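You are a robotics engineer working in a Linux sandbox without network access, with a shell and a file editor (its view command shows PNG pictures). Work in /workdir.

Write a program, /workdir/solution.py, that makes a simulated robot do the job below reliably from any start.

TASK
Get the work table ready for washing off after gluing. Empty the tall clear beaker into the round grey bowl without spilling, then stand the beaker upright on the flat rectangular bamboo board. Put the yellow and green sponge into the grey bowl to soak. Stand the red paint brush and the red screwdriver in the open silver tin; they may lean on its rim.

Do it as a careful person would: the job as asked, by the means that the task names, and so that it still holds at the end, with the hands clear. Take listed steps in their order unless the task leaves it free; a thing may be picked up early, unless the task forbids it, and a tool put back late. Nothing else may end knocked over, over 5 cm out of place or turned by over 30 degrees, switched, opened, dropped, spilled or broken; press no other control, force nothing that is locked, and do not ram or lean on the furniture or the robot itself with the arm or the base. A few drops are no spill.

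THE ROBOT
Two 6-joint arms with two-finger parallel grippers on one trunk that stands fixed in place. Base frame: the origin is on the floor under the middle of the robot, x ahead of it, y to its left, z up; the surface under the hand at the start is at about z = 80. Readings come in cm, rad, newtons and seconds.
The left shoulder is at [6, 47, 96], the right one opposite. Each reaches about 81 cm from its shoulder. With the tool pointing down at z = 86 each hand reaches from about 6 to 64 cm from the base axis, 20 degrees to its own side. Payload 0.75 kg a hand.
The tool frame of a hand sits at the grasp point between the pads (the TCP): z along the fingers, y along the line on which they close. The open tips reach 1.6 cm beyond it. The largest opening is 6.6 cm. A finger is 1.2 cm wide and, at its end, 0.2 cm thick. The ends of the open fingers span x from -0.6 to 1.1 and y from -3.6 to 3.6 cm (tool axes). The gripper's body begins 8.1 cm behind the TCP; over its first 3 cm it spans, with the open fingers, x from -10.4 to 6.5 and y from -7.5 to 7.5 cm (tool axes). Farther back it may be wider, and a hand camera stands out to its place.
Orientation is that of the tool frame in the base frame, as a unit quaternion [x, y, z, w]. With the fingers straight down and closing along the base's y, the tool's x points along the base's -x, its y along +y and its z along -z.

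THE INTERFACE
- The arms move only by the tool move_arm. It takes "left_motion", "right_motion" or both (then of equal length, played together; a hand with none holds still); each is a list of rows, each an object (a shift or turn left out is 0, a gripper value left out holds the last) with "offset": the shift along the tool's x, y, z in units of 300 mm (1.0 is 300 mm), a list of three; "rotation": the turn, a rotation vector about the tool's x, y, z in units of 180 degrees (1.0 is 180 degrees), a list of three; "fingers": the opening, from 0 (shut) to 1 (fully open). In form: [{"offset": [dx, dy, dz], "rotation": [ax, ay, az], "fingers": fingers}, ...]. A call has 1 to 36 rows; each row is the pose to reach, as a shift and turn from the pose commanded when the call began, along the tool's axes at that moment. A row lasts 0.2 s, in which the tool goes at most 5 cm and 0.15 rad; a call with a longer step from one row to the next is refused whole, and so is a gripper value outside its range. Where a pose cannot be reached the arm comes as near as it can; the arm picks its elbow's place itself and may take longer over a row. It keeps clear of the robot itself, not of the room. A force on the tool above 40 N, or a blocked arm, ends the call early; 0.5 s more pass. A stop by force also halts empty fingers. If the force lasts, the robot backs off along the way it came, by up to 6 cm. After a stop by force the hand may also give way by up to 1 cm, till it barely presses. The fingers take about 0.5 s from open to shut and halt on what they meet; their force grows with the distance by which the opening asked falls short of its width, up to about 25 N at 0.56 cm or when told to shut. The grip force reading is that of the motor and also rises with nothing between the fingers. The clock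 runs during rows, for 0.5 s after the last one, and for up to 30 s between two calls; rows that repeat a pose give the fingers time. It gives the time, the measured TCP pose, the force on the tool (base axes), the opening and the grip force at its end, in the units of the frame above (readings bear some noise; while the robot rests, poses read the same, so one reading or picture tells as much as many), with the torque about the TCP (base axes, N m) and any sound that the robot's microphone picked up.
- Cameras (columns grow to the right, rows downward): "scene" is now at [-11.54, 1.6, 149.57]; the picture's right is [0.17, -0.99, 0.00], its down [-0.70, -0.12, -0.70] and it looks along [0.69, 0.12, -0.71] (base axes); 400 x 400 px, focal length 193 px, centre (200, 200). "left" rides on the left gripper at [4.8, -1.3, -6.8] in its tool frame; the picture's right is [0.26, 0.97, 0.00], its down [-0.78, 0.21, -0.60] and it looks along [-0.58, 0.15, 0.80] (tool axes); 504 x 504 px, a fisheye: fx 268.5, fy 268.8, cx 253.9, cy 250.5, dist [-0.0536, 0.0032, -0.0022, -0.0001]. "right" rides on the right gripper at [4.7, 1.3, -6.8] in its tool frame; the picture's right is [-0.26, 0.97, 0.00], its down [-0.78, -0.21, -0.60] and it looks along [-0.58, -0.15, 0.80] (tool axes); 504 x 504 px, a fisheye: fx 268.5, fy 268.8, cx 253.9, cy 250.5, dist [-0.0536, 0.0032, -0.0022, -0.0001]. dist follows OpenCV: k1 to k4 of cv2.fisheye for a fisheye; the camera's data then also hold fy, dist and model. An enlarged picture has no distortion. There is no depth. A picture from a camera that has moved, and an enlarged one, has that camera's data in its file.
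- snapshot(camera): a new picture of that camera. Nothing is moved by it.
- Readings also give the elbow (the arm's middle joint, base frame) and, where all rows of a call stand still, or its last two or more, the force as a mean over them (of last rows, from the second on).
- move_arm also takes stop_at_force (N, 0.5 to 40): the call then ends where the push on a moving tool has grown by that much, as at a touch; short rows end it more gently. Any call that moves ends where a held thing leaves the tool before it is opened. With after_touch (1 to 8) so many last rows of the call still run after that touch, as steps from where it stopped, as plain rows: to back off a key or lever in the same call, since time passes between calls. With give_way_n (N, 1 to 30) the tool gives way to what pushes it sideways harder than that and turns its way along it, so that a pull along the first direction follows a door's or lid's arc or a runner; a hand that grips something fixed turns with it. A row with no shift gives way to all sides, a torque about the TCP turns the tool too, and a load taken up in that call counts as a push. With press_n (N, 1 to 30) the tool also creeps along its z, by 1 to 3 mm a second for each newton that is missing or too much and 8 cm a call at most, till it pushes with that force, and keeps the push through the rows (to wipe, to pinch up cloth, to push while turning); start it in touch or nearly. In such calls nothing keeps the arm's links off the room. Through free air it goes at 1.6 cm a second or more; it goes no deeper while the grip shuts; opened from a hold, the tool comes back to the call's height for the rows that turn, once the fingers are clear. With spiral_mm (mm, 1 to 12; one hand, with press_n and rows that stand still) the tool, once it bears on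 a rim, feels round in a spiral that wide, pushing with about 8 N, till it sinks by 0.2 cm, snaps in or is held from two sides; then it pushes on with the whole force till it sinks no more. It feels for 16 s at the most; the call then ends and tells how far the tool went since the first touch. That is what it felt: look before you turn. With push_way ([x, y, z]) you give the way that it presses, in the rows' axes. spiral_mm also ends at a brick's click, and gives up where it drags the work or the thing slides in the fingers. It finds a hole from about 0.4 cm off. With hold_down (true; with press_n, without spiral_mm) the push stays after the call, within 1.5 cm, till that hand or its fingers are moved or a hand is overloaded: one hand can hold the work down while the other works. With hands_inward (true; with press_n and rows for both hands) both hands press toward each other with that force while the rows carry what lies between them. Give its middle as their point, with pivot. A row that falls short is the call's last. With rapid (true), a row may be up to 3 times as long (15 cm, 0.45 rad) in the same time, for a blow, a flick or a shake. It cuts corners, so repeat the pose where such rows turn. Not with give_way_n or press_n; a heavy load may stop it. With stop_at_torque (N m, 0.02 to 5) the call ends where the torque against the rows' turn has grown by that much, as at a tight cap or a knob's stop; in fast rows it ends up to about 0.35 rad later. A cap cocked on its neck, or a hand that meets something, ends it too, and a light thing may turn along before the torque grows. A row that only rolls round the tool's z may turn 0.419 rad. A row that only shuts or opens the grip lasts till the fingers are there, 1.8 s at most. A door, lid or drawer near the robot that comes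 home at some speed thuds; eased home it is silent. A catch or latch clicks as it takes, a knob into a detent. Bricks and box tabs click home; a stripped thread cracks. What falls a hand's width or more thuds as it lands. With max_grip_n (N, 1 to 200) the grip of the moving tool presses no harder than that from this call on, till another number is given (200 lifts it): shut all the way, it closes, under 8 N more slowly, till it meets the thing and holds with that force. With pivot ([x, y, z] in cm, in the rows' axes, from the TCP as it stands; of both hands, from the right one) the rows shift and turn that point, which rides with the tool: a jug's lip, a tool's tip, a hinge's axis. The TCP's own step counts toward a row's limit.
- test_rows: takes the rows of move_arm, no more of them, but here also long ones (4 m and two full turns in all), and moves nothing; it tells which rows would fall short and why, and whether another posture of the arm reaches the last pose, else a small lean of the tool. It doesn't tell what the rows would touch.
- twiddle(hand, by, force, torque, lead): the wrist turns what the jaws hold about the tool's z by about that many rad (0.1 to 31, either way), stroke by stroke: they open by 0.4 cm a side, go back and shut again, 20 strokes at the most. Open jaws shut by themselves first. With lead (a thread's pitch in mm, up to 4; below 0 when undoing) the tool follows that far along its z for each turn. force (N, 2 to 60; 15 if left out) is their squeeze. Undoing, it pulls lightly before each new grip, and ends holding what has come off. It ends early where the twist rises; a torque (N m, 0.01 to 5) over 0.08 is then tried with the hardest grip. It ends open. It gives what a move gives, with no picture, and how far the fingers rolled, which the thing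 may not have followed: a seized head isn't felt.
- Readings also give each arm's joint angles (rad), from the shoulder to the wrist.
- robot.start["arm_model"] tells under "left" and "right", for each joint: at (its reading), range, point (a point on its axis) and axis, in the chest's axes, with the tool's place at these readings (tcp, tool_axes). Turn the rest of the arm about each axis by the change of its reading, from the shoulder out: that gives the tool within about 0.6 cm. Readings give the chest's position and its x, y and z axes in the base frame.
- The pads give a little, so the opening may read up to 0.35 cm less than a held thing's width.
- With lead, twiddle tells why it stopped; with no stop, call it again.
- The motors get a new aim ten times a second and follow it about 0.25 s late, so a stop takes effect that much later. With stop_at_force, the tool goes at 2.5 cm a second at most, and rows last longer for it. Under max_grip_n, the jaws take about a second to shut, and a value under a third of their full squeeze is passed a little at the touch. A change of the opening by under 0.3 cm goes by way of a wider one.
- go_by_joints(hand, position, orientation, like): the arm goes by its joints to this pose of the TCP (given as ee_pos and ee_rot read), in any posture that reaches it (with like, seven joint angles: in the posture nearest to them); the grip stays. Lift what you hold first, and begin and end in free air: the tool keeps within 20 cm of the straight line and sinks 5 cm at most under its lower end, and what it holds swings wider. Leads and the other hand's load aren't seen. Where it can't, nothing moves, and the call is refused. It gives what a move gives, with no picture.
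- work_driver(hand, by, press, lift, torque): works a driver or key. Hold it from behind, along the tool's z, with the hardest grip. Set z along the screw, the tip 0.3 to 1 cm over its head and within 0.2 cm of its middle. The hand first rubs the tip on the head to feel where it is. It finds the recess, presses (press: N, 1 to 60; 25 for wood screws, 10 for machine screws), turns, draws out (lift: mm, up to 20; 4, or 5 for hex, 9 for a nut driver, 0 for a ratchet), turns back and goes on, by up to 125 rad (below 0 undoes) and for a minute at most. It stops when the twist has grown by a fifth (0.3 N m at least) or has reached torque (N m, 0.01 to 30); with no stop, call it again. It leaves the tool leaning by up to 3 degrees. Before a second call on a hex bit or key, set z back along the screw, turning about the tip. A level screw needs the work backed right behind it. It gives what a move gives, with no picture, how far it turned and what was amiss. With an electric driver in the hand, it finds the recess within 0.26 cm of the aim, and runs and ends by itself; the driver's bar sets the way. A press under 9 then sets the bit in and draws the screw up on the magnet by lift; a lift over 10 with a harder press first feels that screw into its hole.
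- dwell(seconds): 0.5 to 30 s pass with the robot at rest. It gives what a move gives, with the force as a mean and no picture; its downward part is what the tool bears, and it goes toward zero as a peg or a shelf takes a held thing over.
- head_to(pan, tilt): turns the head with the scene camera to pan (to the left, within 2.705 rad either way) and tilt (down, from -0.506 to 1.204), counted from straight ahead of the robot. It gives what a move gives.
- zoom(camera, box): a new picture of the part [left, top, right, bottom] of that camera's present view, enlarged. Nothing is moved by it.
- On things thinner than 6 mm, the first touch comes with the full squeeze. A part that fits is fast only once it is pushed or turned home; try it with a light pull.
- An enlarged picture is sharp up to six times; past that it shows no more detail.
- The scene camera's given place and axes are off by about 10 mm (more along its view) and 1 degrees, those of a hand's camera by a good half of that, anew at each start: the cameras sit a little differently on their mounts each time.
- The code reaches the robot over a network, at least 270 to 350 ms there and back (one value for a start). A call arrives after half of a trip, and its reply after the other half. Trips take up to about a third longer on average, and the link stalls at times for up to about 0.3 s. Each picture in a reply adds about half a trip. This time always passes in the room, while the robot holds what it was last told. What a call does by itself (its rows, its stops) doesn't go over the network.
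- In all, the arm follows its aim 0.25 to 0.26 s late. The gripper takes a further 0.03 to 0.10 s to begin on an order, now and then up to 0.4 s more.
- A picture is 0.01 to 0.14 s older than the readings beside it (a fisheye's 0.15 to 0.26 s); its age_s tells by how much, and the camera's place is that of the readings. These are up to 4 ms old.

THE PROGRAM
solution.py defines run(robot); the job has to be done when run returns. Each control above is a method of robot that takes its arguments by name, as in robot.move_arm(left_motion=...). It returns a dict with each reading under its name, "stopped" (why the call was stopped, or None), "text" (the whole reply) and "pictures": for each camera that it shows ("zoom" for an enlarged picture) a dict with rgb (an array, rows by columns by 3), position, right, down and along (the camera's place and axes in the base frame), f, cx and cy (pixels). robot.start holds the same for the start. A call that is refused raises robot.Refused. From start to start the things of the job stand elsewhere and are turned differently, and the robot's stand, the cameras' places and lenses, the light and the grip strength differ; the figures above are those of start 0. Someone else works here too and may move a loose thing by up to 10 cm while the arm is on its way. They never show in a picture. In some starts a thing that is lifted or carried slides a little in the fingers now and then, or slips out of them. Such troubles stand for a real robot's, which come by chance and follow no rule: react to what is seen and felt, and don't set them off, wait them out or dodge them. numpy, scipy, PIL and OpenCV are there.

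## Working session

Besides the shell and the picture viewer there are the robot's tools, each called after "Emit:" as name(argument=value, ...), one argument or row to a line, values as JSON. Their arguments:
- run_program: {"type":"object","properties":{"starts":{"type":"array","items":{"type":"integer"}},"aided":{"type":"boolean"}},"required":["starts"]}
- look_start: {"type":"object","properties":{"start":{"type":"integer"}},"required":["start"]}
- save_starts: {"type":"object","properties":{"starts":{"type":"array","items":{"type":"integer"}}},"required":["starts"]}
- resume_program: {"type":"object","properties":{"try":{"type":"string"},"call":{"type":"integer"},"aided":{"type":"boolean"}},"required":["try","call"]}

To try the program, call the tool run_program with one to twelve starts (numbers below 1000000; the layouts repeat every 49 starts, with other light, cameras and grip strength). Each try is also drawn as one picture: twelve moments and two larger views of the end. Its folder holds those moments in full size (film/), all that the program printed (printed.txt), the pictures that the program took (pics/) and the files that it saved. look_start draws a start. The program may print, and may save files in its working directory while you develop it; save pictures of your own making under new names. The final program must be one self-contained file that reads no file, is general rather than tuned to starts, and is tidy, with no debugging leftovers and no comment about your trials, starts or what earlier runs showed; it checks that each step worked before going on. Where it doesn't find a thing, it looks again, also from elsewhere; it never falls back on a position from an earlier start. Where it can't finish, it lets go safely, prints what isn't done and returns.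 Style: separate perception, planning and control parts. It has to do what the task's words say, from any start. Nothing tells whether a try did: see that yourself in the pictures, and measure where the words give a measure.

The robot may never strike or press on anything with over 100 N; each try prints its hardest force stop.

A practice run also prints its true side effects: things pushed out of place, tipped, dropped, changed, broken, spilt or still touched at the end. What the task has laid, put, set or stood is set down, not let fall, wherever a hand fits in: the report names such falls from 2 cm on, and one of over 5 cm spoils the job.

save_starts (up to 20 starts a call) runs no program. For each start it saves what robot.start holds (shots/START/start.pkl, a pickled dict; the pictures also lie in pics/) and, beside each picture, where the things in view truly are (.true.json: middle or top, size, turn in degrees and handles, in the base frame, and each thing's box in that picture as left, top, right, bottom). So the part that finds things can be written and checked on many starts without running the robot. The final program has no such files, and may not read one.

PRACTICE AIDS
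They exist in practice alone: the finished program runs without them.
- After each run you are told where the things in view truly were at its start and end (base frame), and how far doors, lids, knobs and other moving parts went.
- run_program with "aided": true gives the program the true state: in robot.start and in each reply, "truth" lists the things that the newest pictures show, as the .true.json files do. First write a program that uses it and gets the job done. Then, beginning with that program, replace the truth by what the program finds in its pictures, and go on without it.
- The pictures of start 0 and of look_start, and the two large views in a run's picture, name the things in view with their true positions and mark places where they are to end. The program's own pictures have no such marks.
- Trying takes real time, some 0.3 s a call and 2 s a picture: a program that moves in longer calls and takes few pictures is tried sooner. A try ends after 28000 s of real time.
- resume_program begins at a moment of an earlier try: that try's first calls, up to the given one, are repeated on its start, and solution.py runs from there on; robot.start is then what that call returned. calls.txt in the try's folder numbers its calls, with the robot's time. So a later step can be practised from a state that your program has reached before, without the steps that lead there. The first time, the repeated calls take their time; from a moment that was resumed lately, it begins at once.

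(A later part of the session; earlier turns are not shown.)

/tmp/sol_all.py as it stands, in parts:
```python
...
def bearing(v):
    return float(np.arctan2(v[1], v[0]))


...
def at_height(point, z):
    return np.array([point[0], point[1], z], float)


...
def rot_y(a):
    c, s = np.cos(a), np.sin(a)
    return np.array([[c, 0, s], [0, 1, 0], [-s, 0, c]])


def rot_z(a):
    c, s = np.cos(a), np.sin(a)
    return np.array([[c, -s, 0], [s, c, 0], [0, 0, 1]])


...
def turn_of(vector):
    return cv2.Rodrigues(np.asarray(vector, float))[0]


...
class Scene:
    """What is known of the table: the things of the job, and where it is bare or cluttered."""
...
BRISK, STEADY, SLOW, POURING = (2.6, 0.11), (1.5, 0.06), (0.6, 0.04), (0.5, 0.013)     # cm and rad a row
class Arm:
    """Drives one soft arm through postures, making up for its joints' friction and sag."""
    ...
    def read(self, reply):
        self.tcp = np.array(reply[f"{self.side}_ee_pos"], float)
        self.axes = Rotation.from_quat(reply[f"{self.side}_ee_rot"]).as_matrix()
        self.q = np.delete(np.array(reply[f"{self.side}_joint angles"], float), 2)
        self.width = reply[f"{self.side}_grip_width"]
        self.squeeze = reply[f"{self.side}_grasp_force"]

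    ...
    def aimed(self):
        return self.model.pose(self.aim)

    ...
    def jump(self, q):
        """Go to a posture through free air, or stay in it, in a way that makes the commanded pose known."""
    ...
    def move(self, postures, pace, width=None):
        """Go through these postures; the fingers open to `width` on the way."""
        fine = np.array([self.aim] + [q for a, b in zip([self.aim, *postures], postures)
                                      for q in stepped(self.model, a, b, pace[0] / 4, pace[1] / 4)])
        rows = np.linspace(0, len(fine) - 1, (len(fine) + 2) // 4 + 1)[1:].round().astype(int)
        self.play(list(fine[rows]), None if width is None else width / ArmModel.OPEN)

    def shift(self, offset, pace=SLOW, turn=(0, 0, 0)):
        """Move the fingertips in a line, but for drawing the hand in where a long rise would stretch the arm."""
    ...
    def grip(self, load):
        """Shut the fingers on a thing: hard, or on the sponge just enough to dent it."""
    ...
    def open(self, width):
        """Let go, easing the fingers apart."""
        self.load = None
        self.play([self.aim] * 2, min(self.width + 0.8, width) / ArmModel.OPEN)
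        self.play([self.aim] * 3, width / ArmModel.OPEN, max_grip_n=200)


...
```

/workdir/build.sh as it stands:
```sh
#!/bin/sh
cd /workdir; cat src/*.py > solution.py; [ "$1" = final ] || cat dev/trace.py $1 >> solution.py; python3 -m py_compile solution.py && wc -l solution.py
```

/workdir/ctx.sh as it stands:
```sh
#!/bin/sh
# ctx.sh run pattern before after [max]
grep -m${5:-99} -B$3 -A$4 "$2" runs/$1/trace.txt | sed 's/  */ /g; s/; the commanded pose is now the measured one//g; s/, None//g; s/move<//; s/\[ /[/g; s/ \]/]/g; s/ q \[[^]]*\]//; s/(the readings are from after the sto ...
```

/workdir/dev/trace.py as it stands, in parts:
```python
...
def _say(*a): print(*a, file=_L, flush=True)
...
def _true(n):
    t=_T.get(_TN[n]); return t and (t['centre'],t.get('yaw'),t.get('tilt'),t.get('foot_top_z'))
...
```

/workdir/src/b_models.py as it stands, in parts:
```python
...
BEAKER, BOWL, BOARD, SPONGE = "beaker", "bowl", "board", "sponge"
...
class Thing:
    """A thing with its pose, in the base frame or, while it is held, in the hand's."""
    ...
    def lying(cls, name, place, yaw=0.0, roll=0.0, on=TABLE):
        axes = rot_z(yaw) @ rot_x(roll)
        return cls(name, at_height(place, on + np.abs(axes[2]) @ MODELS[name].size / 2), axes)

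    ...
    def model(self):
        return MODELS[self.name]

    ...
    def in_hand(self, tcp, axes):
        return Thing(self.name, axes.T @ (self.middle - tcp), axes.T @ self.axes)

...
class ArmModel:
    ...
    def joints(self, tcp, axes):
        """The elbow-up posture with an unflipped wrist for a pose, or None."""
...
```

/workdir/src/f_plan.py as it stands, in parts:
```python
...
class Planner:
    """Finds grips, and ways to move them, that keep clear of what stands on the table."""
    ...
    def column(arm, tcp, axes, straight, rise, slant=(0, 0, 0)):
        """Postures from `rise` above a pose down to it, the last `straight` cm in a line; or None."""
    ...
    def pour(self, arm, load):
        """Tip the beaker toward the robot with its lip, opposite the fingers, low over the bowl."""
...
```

View /workdir/pics/a.png

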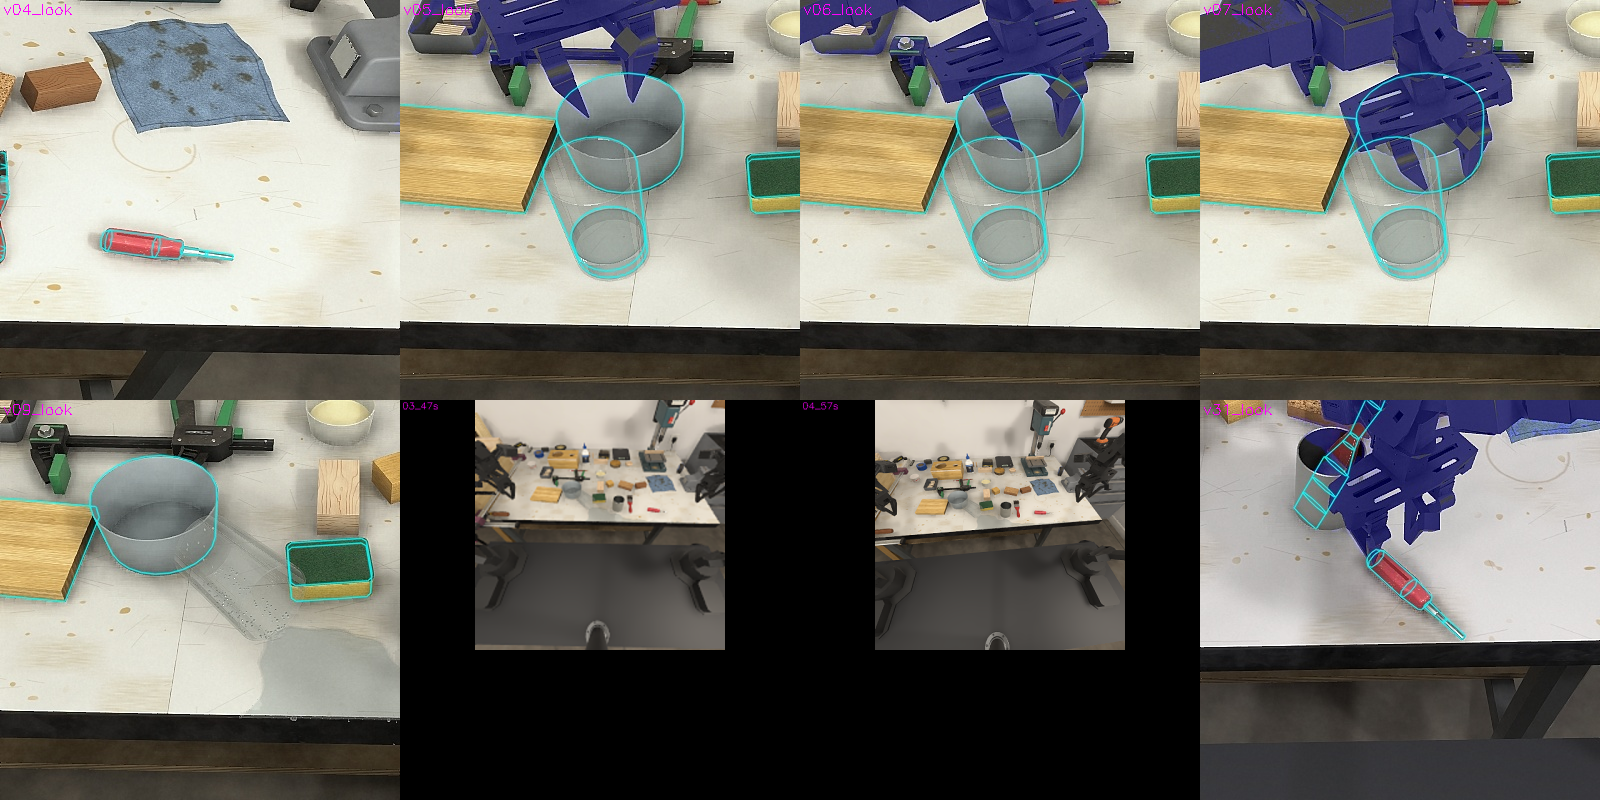

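```bash
cd /workdir && sed -n 11,24p runs/023_start242/calls.txt | cut -c1-120; W=170 ./ctx.sh 023_start241 "TROUBLE" 3 0; cat > dev/exp_slip.py <<'EOF'

def _run(robot):
    arm = Arm(robot, "left"); _W[0] = BEAKER
    def shot():
        r = robot.snapshot(camera="left"); _S.append(r["pictures"]["left"]["rgb"][..., ::-1]); cv2.imwrite("seq.jpg", np.hstack(_S))
        t = _true(BEAKER); _say("in hand", t and arm.axes.T @ (np.array(t[0]) - arm.tcp), t)
    _S = []
    shot()
    S = Scene({BOWL: Thing.lying(BOWL, (60, 20))}); S.clutter = np.zeros((76, 151), bool); S.bare = ~S.clutter
    arm.load = Thing(BEAKER, np.array([0, 4.35 * np.sign(arm.axes[1, 1]), 4.3]), arm.axes.T)
    plan = Planner(S, [arm.model]).pour(arm.model, arm.load)
    for q in np.linspace(arm.q, plan.postures[0], 4)[1:]:
        arm.move([q], STEADY); shot()
EOF
./build.sh dev/exp_slip.py
```

```text
11 13.7 s move_arm
12 14.1 s zoom
13 16.3 s move_arm
14 16.6 s zoom
15 19.6 s move_arm
16 19.9 s zoom
17 22.3 s move_arm
18 23.6 s move_arm
19 26.6 s move_arm
20 28.6 s move_arm
21 31.8 s move_arm
22 32.9 s go_by_joints
23 34.3 s move_arm
24 36.0 s move_arm
 m r 239.1 grip<pick_up<take [46.7 -24.7 81.4] err [0.13 -0.74 0.18] F [-2. -5. 16.] w 2.12 32.8 sp 46.7 
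 m r 241.5 shift<pick_up [46.7 -24.7 85.2] err [0.28 0. 0.16] F [-1. -0. -10.] w 2.11 32.9 sp 47.4 
 m r 243.6 pick_up<take [46.7 -24.7 92.7] err [0.32 0.05 -0.45] F [4. 2. 5.] w 0.0 25.4 sp 49.1 STOP stopped in row 6 (right hand): the held thing left the tool; 
TROUBLE the screwdriver is no longer between the fingers
1773 solution.py
```

Emit:
resume_program(
  try="023_start242",
  call=20,
  aided=true,
)

```text
start 242: the program ran to its end; ended at 38 s after 8 calls; force stops 0; side effects: water jug tipped; water jug is still touched; water jug does not stay where it was left; picture: runs/024_start242/film.png
truly, at the start (base frame, cm): tall plastic beaker middle [44.9, 19.8, 86.0], turned -125.0 degrees; grey water bowl middle [60.0, 20.0, 83.0], turned -90.0 degrees; bamboo panel middle [58.2, 39.6, 80.9], turned 84.0 degrees; sponge middle [54.6, 0.9, 81.6]; paint brush middle [50.9, -21.5, 80.6], turned -4.0 degrees; brush tin middle [46.9, -12.2, 84.2], turned 9.0 degrees; grey sander stand middle [76.7, 171.6, 37.5], turned -90.0 degrees; red screwdriver middle [44.3, -39.4, 81.1], turned -100.0 degrees
truly, at the end (base frame, cm): tall plastic beaker middle [63.1, 16.6, 93.9], turned -105.0 degrees; grey water bowl middle [60.0, 20.0, 83.0], turned -90.0 degrees; bamboo panel middle [58.2, 39.6, 80.9], turned 84.0 degrees; sponge middle [54.6, 0.9, 81.6]; paint brush middle [50.9, -21.5, 80.6], turned -4.0 degrees; brush tin middle [46.9, -12.2, 84.2], turned 9.0 degrees; red screwdriver middle [44.3, -39.4, 81.1], turned -100.0 degrees; green trigger clamp jaw middle [78.2, 19.3, 81.4], slid to 12.0 (shut 0.0, open 15.0); green trigger clamp release button middle [78.7, 13.1, 81.4], slid to -0.0 (shut 0.0, open 0.5); maple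 glue block middle [67.0, 0.0, 81.6], turned 0.0 degrees; green trigger clamp middle [73.5, 24.0, 81.7], turned -90.0 degrees; green trigger clamp trigger middle [83.4, 15.1, 81.3], turned to -0.0 degrees (shut 0.0, open 22.0); bamboo glue block middle [71.0, -7.5, 81.6], turned -62.0 degrees; glue dish middle [83.0, 0.0, 81.7], turned -90.0 degrees; pencil middle [90.0, 20.0, 80.4], turned -87.0 degrees; plywood offcut middle [84.4, 45.8, 81.1], turned -87.0 degrees
truly, parts that move: long trigger clamp jaw slides from 0 (shut) to 610 (open) mm: 444.8 at the start, 444.8 to 444.8 on the way, 444.8 at the end; front parallel clamp handle turns from -2880 (shut) to 2880 (open) degrees: 0 at the start, 0 to 0 on the way, 0 at the end; front parallel clamp release button slides from 0 (shut) to 5 (open) mm: -0 at the start, -0 to -0 on the way, -0 at the end; side parallel clamp release button slides from 0 (shut) to 5 (open) mm: -0 at the start, -0 to -0 on the way, -0 at the end; side parallel clamp jaw slides from 0 (shut) to 660 (open) mm: 626.3 at the start, 626.3 to 626.3 on the way, 626.3 at the end; green trigger clamp jaw slides from 0 (shut) to 150 (open) mm: 120 at the start, 120 to 120 on the way, 120 at the end; green trigger clamp trigger turns from 0 (shut) to 22 (open) degrees: -0 at the start, -0 to -0 on the way, -0 at the end; green trigger clamp release button slides from 0 (shut) to 5 (open) mm: -0 at the start, -0 to -0 on the way, -0 at the end
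```

```bash
cd /workdir && d=$(ls -d runs/024*); echo $d; cut -c1-220 $d/trace.txt; python3 -c "
import cv2,glob
cv2.imwrite('pics/a.png',cv2.resize(cv2.imread(glob.glob('runs/024*/seq.jpg')[0]),None,fx=.75,fy=.75))"
```

```text
runs/024_start242
in hand [0.2  3.58 4.27] ([43.2, 20.5, 97.1], -122.0, 4, [90.7, 103.5])
  m l 32.4 move<_run<run [ 51.3  17.  100.4] err [-0.07  0.15 -0.48] F [-6.  3.  1.] w 0.31 32.6 sp 55.1   ([49.5, 19.0, 95.0], -113.0, 17, [87.6, 102.4])
in hand [0.35 3.52 4.24] ([49.5, 19.0, 95.0], -113.0, 17, [87.6, 102.4])
  m l 35.2 move<_run<run [ 57.4  17.3 100.4] err [ 0.01  0.15 -0.25] F [ 0. -1.  4.] w 0.29 33.2 sp 54.9   ([56.3, 16.9, 92.9], -110.0, 30, [84.5, 101.3])
in hand [1.44 3.6  6.23] ([56.4, 16.9, 92.9], -110.0, 30, [84.5, 101.3])
  m l 37.6 move<_run<run [ 63.1  18.5 101.4] err [-0.11  0.15 -0.45] F [ 2. -1.  4.] w 0.29 33.0 sp 55.0   ([63.1, 16.6, 93.9], -106.0, 44, [85.2, 102.6])
in hand [1.75 3.63 6.08] ([63.1, 16.6, 93.9], -106.0, 44, [85.2, 102.6])
cpu 1
```

View /workdir/pics/a.png

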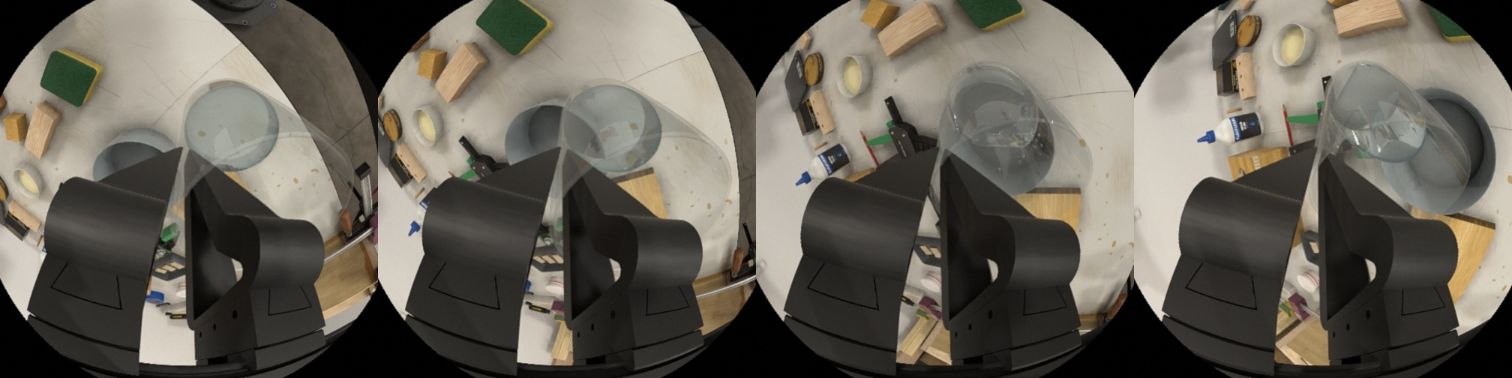

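```bash
cd /workdir && for d in runs/0{16,17,18,19,21,23}_*; do grep -m1 -h "^touch" $d/trace.txt 2>/dev/null | awk '{printf "%s ", $4}'; done; echo; python3 - <<'EOF'
s=open('dev/exp_slip.py').read()
i=s.index("    for q in np.linspace")
s=s[:i]+'''    for d in ([-5, 0, 0], [-4, 3, 0], [4, -3, 0], [5, 0, 0]):
        arm.shift(np.array(d, float), STEADY); shot()
    for q in np.linspace(arm.q, plan.postures[0], 4)[1:]:
        arm.move([q], STEADY); shot()
    for q in plan.postures[1:] + plan.postures[4::-2]:
        arm.move([q], SLOW); shot()
'''
open('dev/exp_slip.py','w').write(s)
EOF
./build.sh dev/exp_slip.py
```

```text
81.67 82.04 81.57 81.83 82.65 81.52 81.6 81.82 81.58 81.78 82.67 81.89 81.64 81.65 81.59 81.57 82.21 82.85 81.82 82.64 81.7 81.56 81.67 81.92 
1777 solution.py
```

Emit:
resume_program(
  try="023_start242",
  call=20,
  aided=true,
)

```text
start 242: the program ran to its end; ended at 76 s after 36 calls; force stops 0; side effects: water jug tipped; water bowl was pushed out of place; water jug is still touched; picture: runs/025_start242/film.png
truly, at the start (base frame, cm): tall plastic beaker middle [44.9, 19.8, 86.0], turned -125.0 degrees; grey water bowl middle [60.0, 20.0, 83.0], turned -90.0 degrees; bamboo panel middle [58.2, 39.6, 80.9], turned 84.0 degrees; sponge middle [54.6, 0.9, 81.6]; paint brush middle [50.9, -21.5, 80.6], turned -4.0 degrees; brush tin middle [46.9, -12.2, 84.2], turned 9.0 degrees; grey sander stand middle [76.7, 171.6, 37.5], turned -90.0 degrees; red screwdriver middle [44.3, -39.4, 81.1], turned -100.0 degrees
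truly, at the end (base frame, cm): tall plastic beaker middle [64.0, 16.7, 94.3], turned -104.0 degrees; grey water bowl middle [64.7, 15.0, 83.0], turned -66.0 degrees; bamboo panel middle [58.2, 39.6, 80.9], turned 84.0 degrees; sponge middle [54.6, 0.9, 81.6]; paint brush middle [50.9, -21.5, 80.6], turned -4.0 degrees; brush tin middle [46.9, -12.2, 84.2], turned 9.0 degrees; red screwdriver middle [44.3, -39.4, 81.1], turned -100.0 degrees; green trigger clamp jaw middle [78.2, 19.3, 81.4], slid to 12.0 (shut 0.0, open 15.0); maple glue block middle [67.0, 0.0, 81.6], turned 0.0 degrees; green trigger clamp middle [73.6, 24.0, 81.7], turned -90.0 degrees; green trigger clamp trigger middle [83.4, 15.1, 81.3], turned to -0.0 degrees (shut 0.0, open 22.0); bamboo glue block middle [71.0, -7.5, 81.6], turned -62.0 degrees; glue dish middle [83.0, 0.0, 81.7], turned -90.0 degrees; pencil middle [90.0, 20.0, 80.4], turned -87.0 degrees; plywood offcut middle [84.4, 45.8, 81.1], turned -87.0 degrees; scrap tray middle [84.5, 46.0, 81.5], turned 0.0 degrees
truly, parts that move: green trigger clamp jaw slides from 0 (shut) to 150 (open) mm: 120 at the start, 120 to 120 on the way, 120 at the end; green trigger clamp trigger turns from 0 (shut) to 22 (open) degrees: -0 at the start, -0 to -0 on the way, -0 at the end; green trigger clamp release button slides from 0 (shut) to 5 (open) mm: -0 at the start, -0 to -0 on the way, -0 at the end
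```

```bash
cd /workdir && grep "in hand\|STOP" runs/025*/trace.txt | cut -c1-120
```

```text
in hand [0.2  3.58 4.27] ([43.2, 20.5, 97.1], -122.0, 4, [90.7, 103.5])
in hand [0.44 3.29 7.44] ([38.3, 20.2, 93.8], -129.0, 6, [87.2, 100.4])
in hand [0.35 3.4  7.54] ([34.3, 23.2, 93.7], -130.0, 6, [87.1, 100.3])
in hand [0.27 3.25 7.54] ([38.5, 20.3, 93.7], -129.0, 6, [87.1, 100.3])
in hand [0.41 3.35 7.51] ([43.1, 20.2, 93.7], -125.0, 6, [87.1, 100.3])
in hand [0.61 3.4  7.4 ] ([49.9, 18.2, 92.1], -116.0, 17, [84.6, 99.6])
in hand [1.1  4.99 5.93] ([55.4, 17.9, 92.8], -106.0, 15, [85.4, 100.2])
in hand [1.63 3.59 7.05] ([63.8, 16.5, 93.0], -104.0, 43, [84.3, 101.7])
in hand [1.92 3.65 6.78] ([68.1, 14.2, 92.6], -108.0, 52, [84.0, 101.1])
in hand [2.37 3.56 6.61] ([69.1, 13.1, 92.7], -114.0, 61, [84.4, 100.9])
in hand [3.26 3.49 6.57] ([68.7, 12.6, 93.0], -120.0, 71, [85.3, 100.7])
in hand [3.3  3.27 6.4 ] ([68.0, 12.7, 94.2], -124.0, 81, [87.3, 101.1])
in hand [3.66 3.41 6.4 ] ([67.2, 12.8, 95.4], -129.0, 90, [89.5, 101.4])
in hand [3.91 3.26 6.38] ([66.1, 13.0, 97.4], -134.0, 100, [90.6, 104.3])
in hand [4.18 3.03 6.36] ([64.7, 13.3, 99.9], -138.0, 110, [92.4, 107.4])
in hand [3.23 3.42 6.44] ([68.1, 12.6, 94.6], -125.0, 81, [87.8, 101.4])
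in hand [2.52 3.69 6.63] ([69.1, 13.0, 92.7], -114.0, 61, [84.4, 101.0])
in hand [1.57 3.64 6.9 ] ([64.0, 16.7, 94.3], -104.0, 44, [85.6, 102.9])
```

```bash
cd /workdir && cat > dev/exp_slip.py <<'EOF'

def _run(robot):
    import pickle
    arm = Arm(robot, "left"); _W[0] = BEAKER; _D = []
    def shot():
        r = robot.snapshot(camera="left"); _S.append(r["pictures"]["left"]["rgb"][..., ::-1]); cv2.imwrite("seq.jpg", np.hstack(_S))
        t = _true(BEAKER); _say("in hand", t and arm.axes.T @ (np.array(t[0]) - arm.tcp), t, arm.width)
        _D.append((r["pictures"]["left"], arm.tcp, arm.axes, t)); pickle.dump(_D, open("d.pkl", "wb"))
    _S = []
    arm.jump(arm.q)
    S = Scene({BOWL: Thing.lying(BOWL, (60, 20))}); S.clutter = np.zeros((76, 151), bool); S.bare = ~S.clutter
    b = Thing.lying(BEAKER, (45.2, 19.9))
    axes = rot_z(bearing(-arm.axes[:, 0])) @ rot_y(np.pi); side = np.sign(axes[1, 1])
    tcp = at_height(b.middle - 4.2 * side * axes[:, 1], 92 - 4.6)
    col = Planner.column(arm.model, tcp, axes, 7.5, 12)
    arm.move(col, STEADY); shot()
    arm.grip(b.in_hand(tcp, axes)); shot()
    arm.move(col[::-1], STEADY); shot()
    plan = Planner(S, [arm.model]).pour(arm.model, arm.load)
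    for d in ([-5, 0, 0], [5, 0, 3]):
        arm.shift(np.array(d, float), STEADY); shot()
    for q in np.linspace(arm.q, plan.postures[0], 3)[1:]:
        arm.move([q], STEADY); shot()
    for q in plan.postures[2::2] + plan.postures[3::-3]:
        arm.move([q], SLOW); shot()
EOF
./build.sh dev/exp_slip.py
```

```text
1785 solution.py
```

Emit:
resume_program(
  try="023_start242",
  call=11,
  aided=true,
)

```text
start 242: the program crashed; ended at 26 s after 7 calls; force stops 0; side effects: spilled 9 ml or g; water jug was dropped, not set down; something was spilt; picture: runs/026_start242/film.png
truly, at the start (base frame, cm): tall plastic beaker middle [44.9, 19.8, 86.0], turned -125.0 degrees; grey water bowl middle [60.0, 20.0, 83.0], turned -90.0 degrees; bamboo panel middle [58.2, 39.6, 80.9], turned 84.0 degrees; sponge middle [54.6, 0.9, 81.6]; paint brush middle [50.9, -21.5, 80.6], turned -4.0 degrees; brush tin middle [46.9, -12.2, 84.2], turned 9.0 degrees; grey sander stand middle [76.7, 171.6, 37.5], turned -90.0 degrees; red screwdriver middle [44.3, -39.4, 81.1], turned -100.0 degrees
truly, at the end (base frame, cm): tall plastic beaker middle [45.6, 18.4, 86.1], turned -145.0 degrees; grey water bowl middle [60.0, 20.0, 83.0], turned -90.0 degrees; bamboo panel middle [58.2, 39.6, 80.9], turned 84.0 degrees; sponge middle [54.6, 0.9, 81.6]; paint brush middle [50.9, -21.5, 80.6], turned -4.0 degrees; brush tin middle [46.9, -12.2, 84.2], turned 9.0 degrees; red screwdriver middle [44.3, -39.4, 81.1], turned -100.0 degrees; maple glue block middle [67.0, 0.0, 81.6], turned 0.0 degrees; green trigger clamp jaw middle [78.2, 19.3, 81.4], slid to 12.0 (shut 0.0, open 15.0); green trigger clamp middle [73.5, 24.0, 81.7], turned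 -90.0 degrees; bamboo glue block middle [71.0, -7.5, 81.6], turned -62.0 degrees; green trigger clamp trigger middle [83.4, 15.1, 81.3], turned to -0.0 degrees (shut 0.0, open 22.0); glue dish middle [83.0, 0.0, 81.7], turned -90.0 degrees
truly, parts that move: long trigger clamp jaw slides from 0 (shut) to 610 (open) mm: 444.8 at the start, 444.8 to 444.8 on the way, 444.8 at the end; front parallel clamp handle turns from -2880 (shut) to 2880 (open) degrees: 0 at the start, 0 to 0 on the way, 0 at the end; front parallel clamp release button slides from 0 (shut) to 5 (open) mm: -0 at the start, -0 to -0 on the way, -0 at the end; side parallel clamp release button slides from 0 (shut) to 5 (open) mm: -0 at the start, -0 to -0 on the way, -0 at the end; side parallel clamp jaw slides from 0 (shut) to 660 (open) mm: 626.3 at the start, 626.3 to 626.3 on the way, 626.3 at the end; green trigger clamp jaw slides from 0 (shut) to 150 (open) mm: 120 at the start, 120 to 120 on the way, 120 at the end; green trigger clamp trigger turns from 0 (shut) to 22 (open) degrees: -0 at the start, -0 to -0 on the way, -0 at the end
Traceback (most recent call last):
  File "solution.py", line 1759, in run
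    _run(_Spy(robot)); _say("cpu", round(_time.process_time()))
    ~~~~^^^^^^^^^^^^^
  File "solution.py", line 1778, in _run
    arm.move(col[::-1], STEADY); shot()
    ~~~~~~~~^^^^^^^^^^^^^^^^^^^
  File "solution.py", line 1308, in move
    self.play(list(fine[rows]), None if width is None else width / ArmModel.OPEN)
    ~~~~~~~~~^^^^^^^^^^^^^^^^^^^^^^^^^^^^^^^^^^^^^^^^^^^^^^^^^^^^^^^^^^^^^^^^^^^^
  File "solution.py", line 1280, in play
    if not self.arrived(reply, restarts > 0):
           ~~~~~~~~~~~~^^^^^^^^^^^^^^^^^^^^^
  File "solution.py", line 1718, in new
    r = old(*a, **k)
  File "solution.py", line 1293, in arrived
    raise Trouble(f"the {self.load.name} is no longer between the fingers")
<run_path>.Trouble: the beaker is no longer between the fingers
```

```bash
cd /workdir && grep "in hand\|STOP" runs/026*/trace.txt | cut -c1-120;  python3 -c "
import cv2,glob,numpy as np
a=cv2.imread(glob.glob('runs/026*/seq.jpg')[0]);L=np.split(a,a.shape[1]//504,1);L=[x[20:440] for x in (L+L)[:12]]
cv2.imwrite('pics/a.png',cv2.resize(np.vstack([np.hstack(L[i:i+4]) for i in (0,6)]),None,fx=.8,fy=.8))"
```

```text
in hand [0.21 4.23 1.39] ([44.9, 19.8, 86.0], -125.0, 0, [80.0, 92.0]) 4.0
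in hand [0.29 3.56 1.15] ([45.2, 19.2, 86.1], -125.0, 1, [80.0, 92.2]) 0.31Traceback (most recent call last):
  File "<string>", line 4, in <module>
    cv2.imwrite('pics/a.png',cv2.resize(np.vstack([np.hstack(L[i:i+4]) for i in (0,6)]),None,fx=.8,fy=.8))
                                                   ~~~~~~~~~^^^^^^^^^^
    return _nx.concatenate(arrs, 1, dtype=dtype, casting=casting)
           ~~~~~~~~~~~~~~~^^^^^^^^^^^^^^^^^^^^^^^^^^^^^^^^^^^^^^^
ValueError: need at least one array to concatenate
```

View /workdir/pics/a.png

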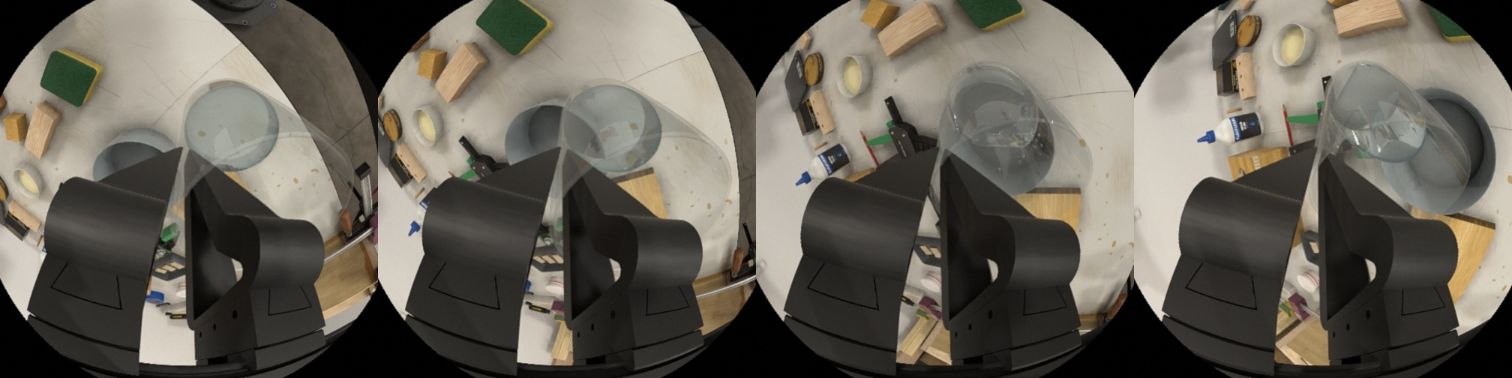

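```bash
cd /workdir && tail -3 runs/026*/trace.txt | cut -c1-250; python3 - <<'EOF'
s=open('dev/exp_slip.py').read()
s=s.replace('''    for d in ([-5, 0, 0], [5, 0, 3]):
        arm.shift(np.array(d, float), STEADY); shot()
''','''    q0 = arm.aim; q1 = arm.model.joints(arm.aimed[0] + [-8, 3, 4], turn_of([0.2, 0.2, 0]) @ arm.aimed[1])
    for k in range(3):
        arm.move([q1, q0] * 5, (3.2, 0.12)); shot()
''')
open('dev/exp_slip.py','w').write(s)
EOF
./build.sh dev/exp_slip.py; sed -n 11p runs/021_start46/calls.txt
```

```text
in hand [0.29 3.56 1.15] ([45.2, 19.2, 86.1], -125.0, 1, [80.0, 92.2]) 0.31
  m l 25.5 move<_run<run [45.9 17.3 99.4] err [ 0.07 -0.    0.2 ] F [ 0. -0. -9.] w 0.61 0.2 sp 55.0   ([44.0, 19.9, 93.9], -123.0, 4, [87.5, 100.4])
TROUBLE the beaker is no longer between the fingers
1786 solution.py
11 14.5 s move_arm
```

Emit:
resume_program(
  try="021_start46",
  call=11,
  aided=true,
)

```text
start 46: the program ran to its end; ended at 85 s after 31 calls; force stops 0; side effects: water jug tipped; water jug is still touched; picture: runs/027_start46/film.png
truly, at the start (base frame, cm): tall plastic beaker middle [44.9, 19.8, 86.0], turned -125.0 degrees; grey water bowl middle [60.0, 20.0, 83.0], turned -90.0 degrees; bamboo panel middle [58.2, 39.6, 80.9], turned 84.0 degrees; sponge middle [54.6, 0.9, 81.6]; paint brush middle [50.9, -21.5, 80.6], turned -4.0 degrees; brush tin middle [46.9, -12.2, 84.2], turned 9.0 degrees; grey sander stand middle [76.8, 171.6, 37.5], turned -90.0 degrees; red screwdriver middle [44.3, -39.5, 81.1], turned -100.0 degrees
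truly, at the end (base frame, cm): tall plastic beaker middle [62.1, 18.3, 95.8], turned -137.0 degrees; grey water bowl middle [60.0, 20.0, 83.0], turned -90.0 degrees; bamboo panel middle [58.2, 39.6, 80.9], turned 84.0 degrees; sponge middle [54.6, 0.9, 81.6]; paint brush middle [50.9, -21.5, 80.6], turned -4.0 degrees; brush tin middle [46.9, -12.2, 84.2], turned 9.0 degrees; grey sander stand middle [76.8, 171.6, 37.5], turned -90.0 degrees; red screwdriver middle [44.3, -39.5, 81.1], turned -100.0 degrees; green trigger clamp jaw middle [78.2, 19.3, 81.4], slid to 12.0 (shut 0.0, open 15.0); green trigger clamp release button middle [78.7, 13.1, 81.4], slid to -0.0 (shut 0.0, open 0.5); maple glue block middle [67.0, 0.0, 81.6], turned 0.0 degrees; green trigger clamp middle [73.5, 24.0, 81.7], turned -90.0 degrees; green trigger clamp trigger middle [83.4, 15.1, 81.3], turned to -0.0 degrees (shut 0.0, open 22.0); bamboo glue block middle [71.0, -7.5, 81.6], turned -62.0 degrees; glue dish middle [83.0, 0.0, 81.7], turned -90.0 degrees; pencil middle [90.0, 20.0, 80.4], turned -87.0 degrees
truly, parts that move: long trigger clamp jaw slides from 0 (shut) to 610 (open) mm: 444.8 at the start, 444.8 to 444.8 on the way, 444.8 at the end; front parallel clamp handle turns from -2880 (shut) to 2880 (open) degrees: 0 at the start, 0 to 0 on the way, 0 at the end; front parallel clamp release button slides from 0 (shut) to 5 (open) mm: -0 at the start, -0 to -0 on the way, -0 at the end; side parallel clamp release button slides from 0 (shut) to 5 (open) mm: -0 at the start, -0 to -0 on the way, -0 at the end; side parallel clamp jaw slides from 0 (shut) to 660 (open) mm: 626.3 at the start, 626.3 to 626.3 on the way, 626.3 at the end; green trigger clamp jaw slides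 from 0 (shut) to 150 (open) mm: 120 at the start, 120 to 120 on the way, 120 at the end; green trigger clamp trigger turns from 0 (shut) to 22 (open) degrees: -0 at the start, -0 to -0 on the way, -0 at the end; green trigger clamp release button slides from 0 (shut) to 5 (open) mm: -0 at the start, -0 to -0 on the way, -0 at the end
```

```bash
cd /workdir && grep "in hand\|STOP" runs/027*/trace.txt | cut -c1-120;  python3 -c "
import cv2,glob,numpy as np
a=cv2.imread(glob.glob('runs/027*/seq.jpg')[0]);L=np.split(a,a.shape[1]//504,1);L=[x[20:440] for x in (L*6)[:12]]
cv2.imwrite('pics/a.png',cv2.resize(np.vstack([np.hstack(L[i:i+4]) for i in (0,7)]),None,fx=.8,fy=.8))"
```

```text
in hand [ 0.   -4.45  1.38] ([44.9, 19.8, 86.0], -125.0, 0, [80.0, 92.0]) 4.0
in hand [-0.36 -4.06  1.28] ([45.3, 19.5, 86.0], -121.0, 0, [80.0, 92.0]) 0.41
in hand [-0.43 -4.01  1.65] ([44.2, 20.0, 97.9], -118.0, 6, [91.3, 104.5]) 0.29
in hand [-0.47 -3.81  1.73] ([44.4, 20.2, 97.5], -118.0, 6, [90.9, 104.1]) 0.29
in hand [-0.4  -3.81  1.71] ([44.4, 20.2, 97.7], -118.0, 6, [91.0, 104.3]) 0.29
in hand [-0.33 -3.76  1.91] ([44.3, 20.3, 97.4], -117.0, 6, [90.7, 104.1]) 0.24
in hand [-0.4  -3.74  2.33] ([53.6, 18.6, 94.7], -129.0, 26, [86.8, 102.7]) 0.24
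in hand [-0.63 -3.33  2.01] ([62.5, 18.0, 95.4], -136.0, 46, [86.8, 104.1]) 0.22
in hand [-1.29 -3.5   1.79] ([68.0, 14.8, 93.5], -129.0, 65, [85.3, 101.6]) 0.22
in hand [-1.91 -3.09  1.6 ] ([67.0, 14.8, 94.9], -120.0, 85, [88.3, 101.5]) 0.22
in hand [-2.48 -2.94  1.58] ([65.1, 15.2, 97.3], -111.0, 105, [89.8, 104.8]) 0.18
in hand [-1.27 -3.3   1.73] ([67.8, 14.8, 93.6], -125.0, 75, [86.0, 101.1]) 0.18
in hand [-0.66 -3.64  1.9 ] ([62.1, 18.3, 95.7], -137.0, 46, [87.1, 104.4]) 0.18
```

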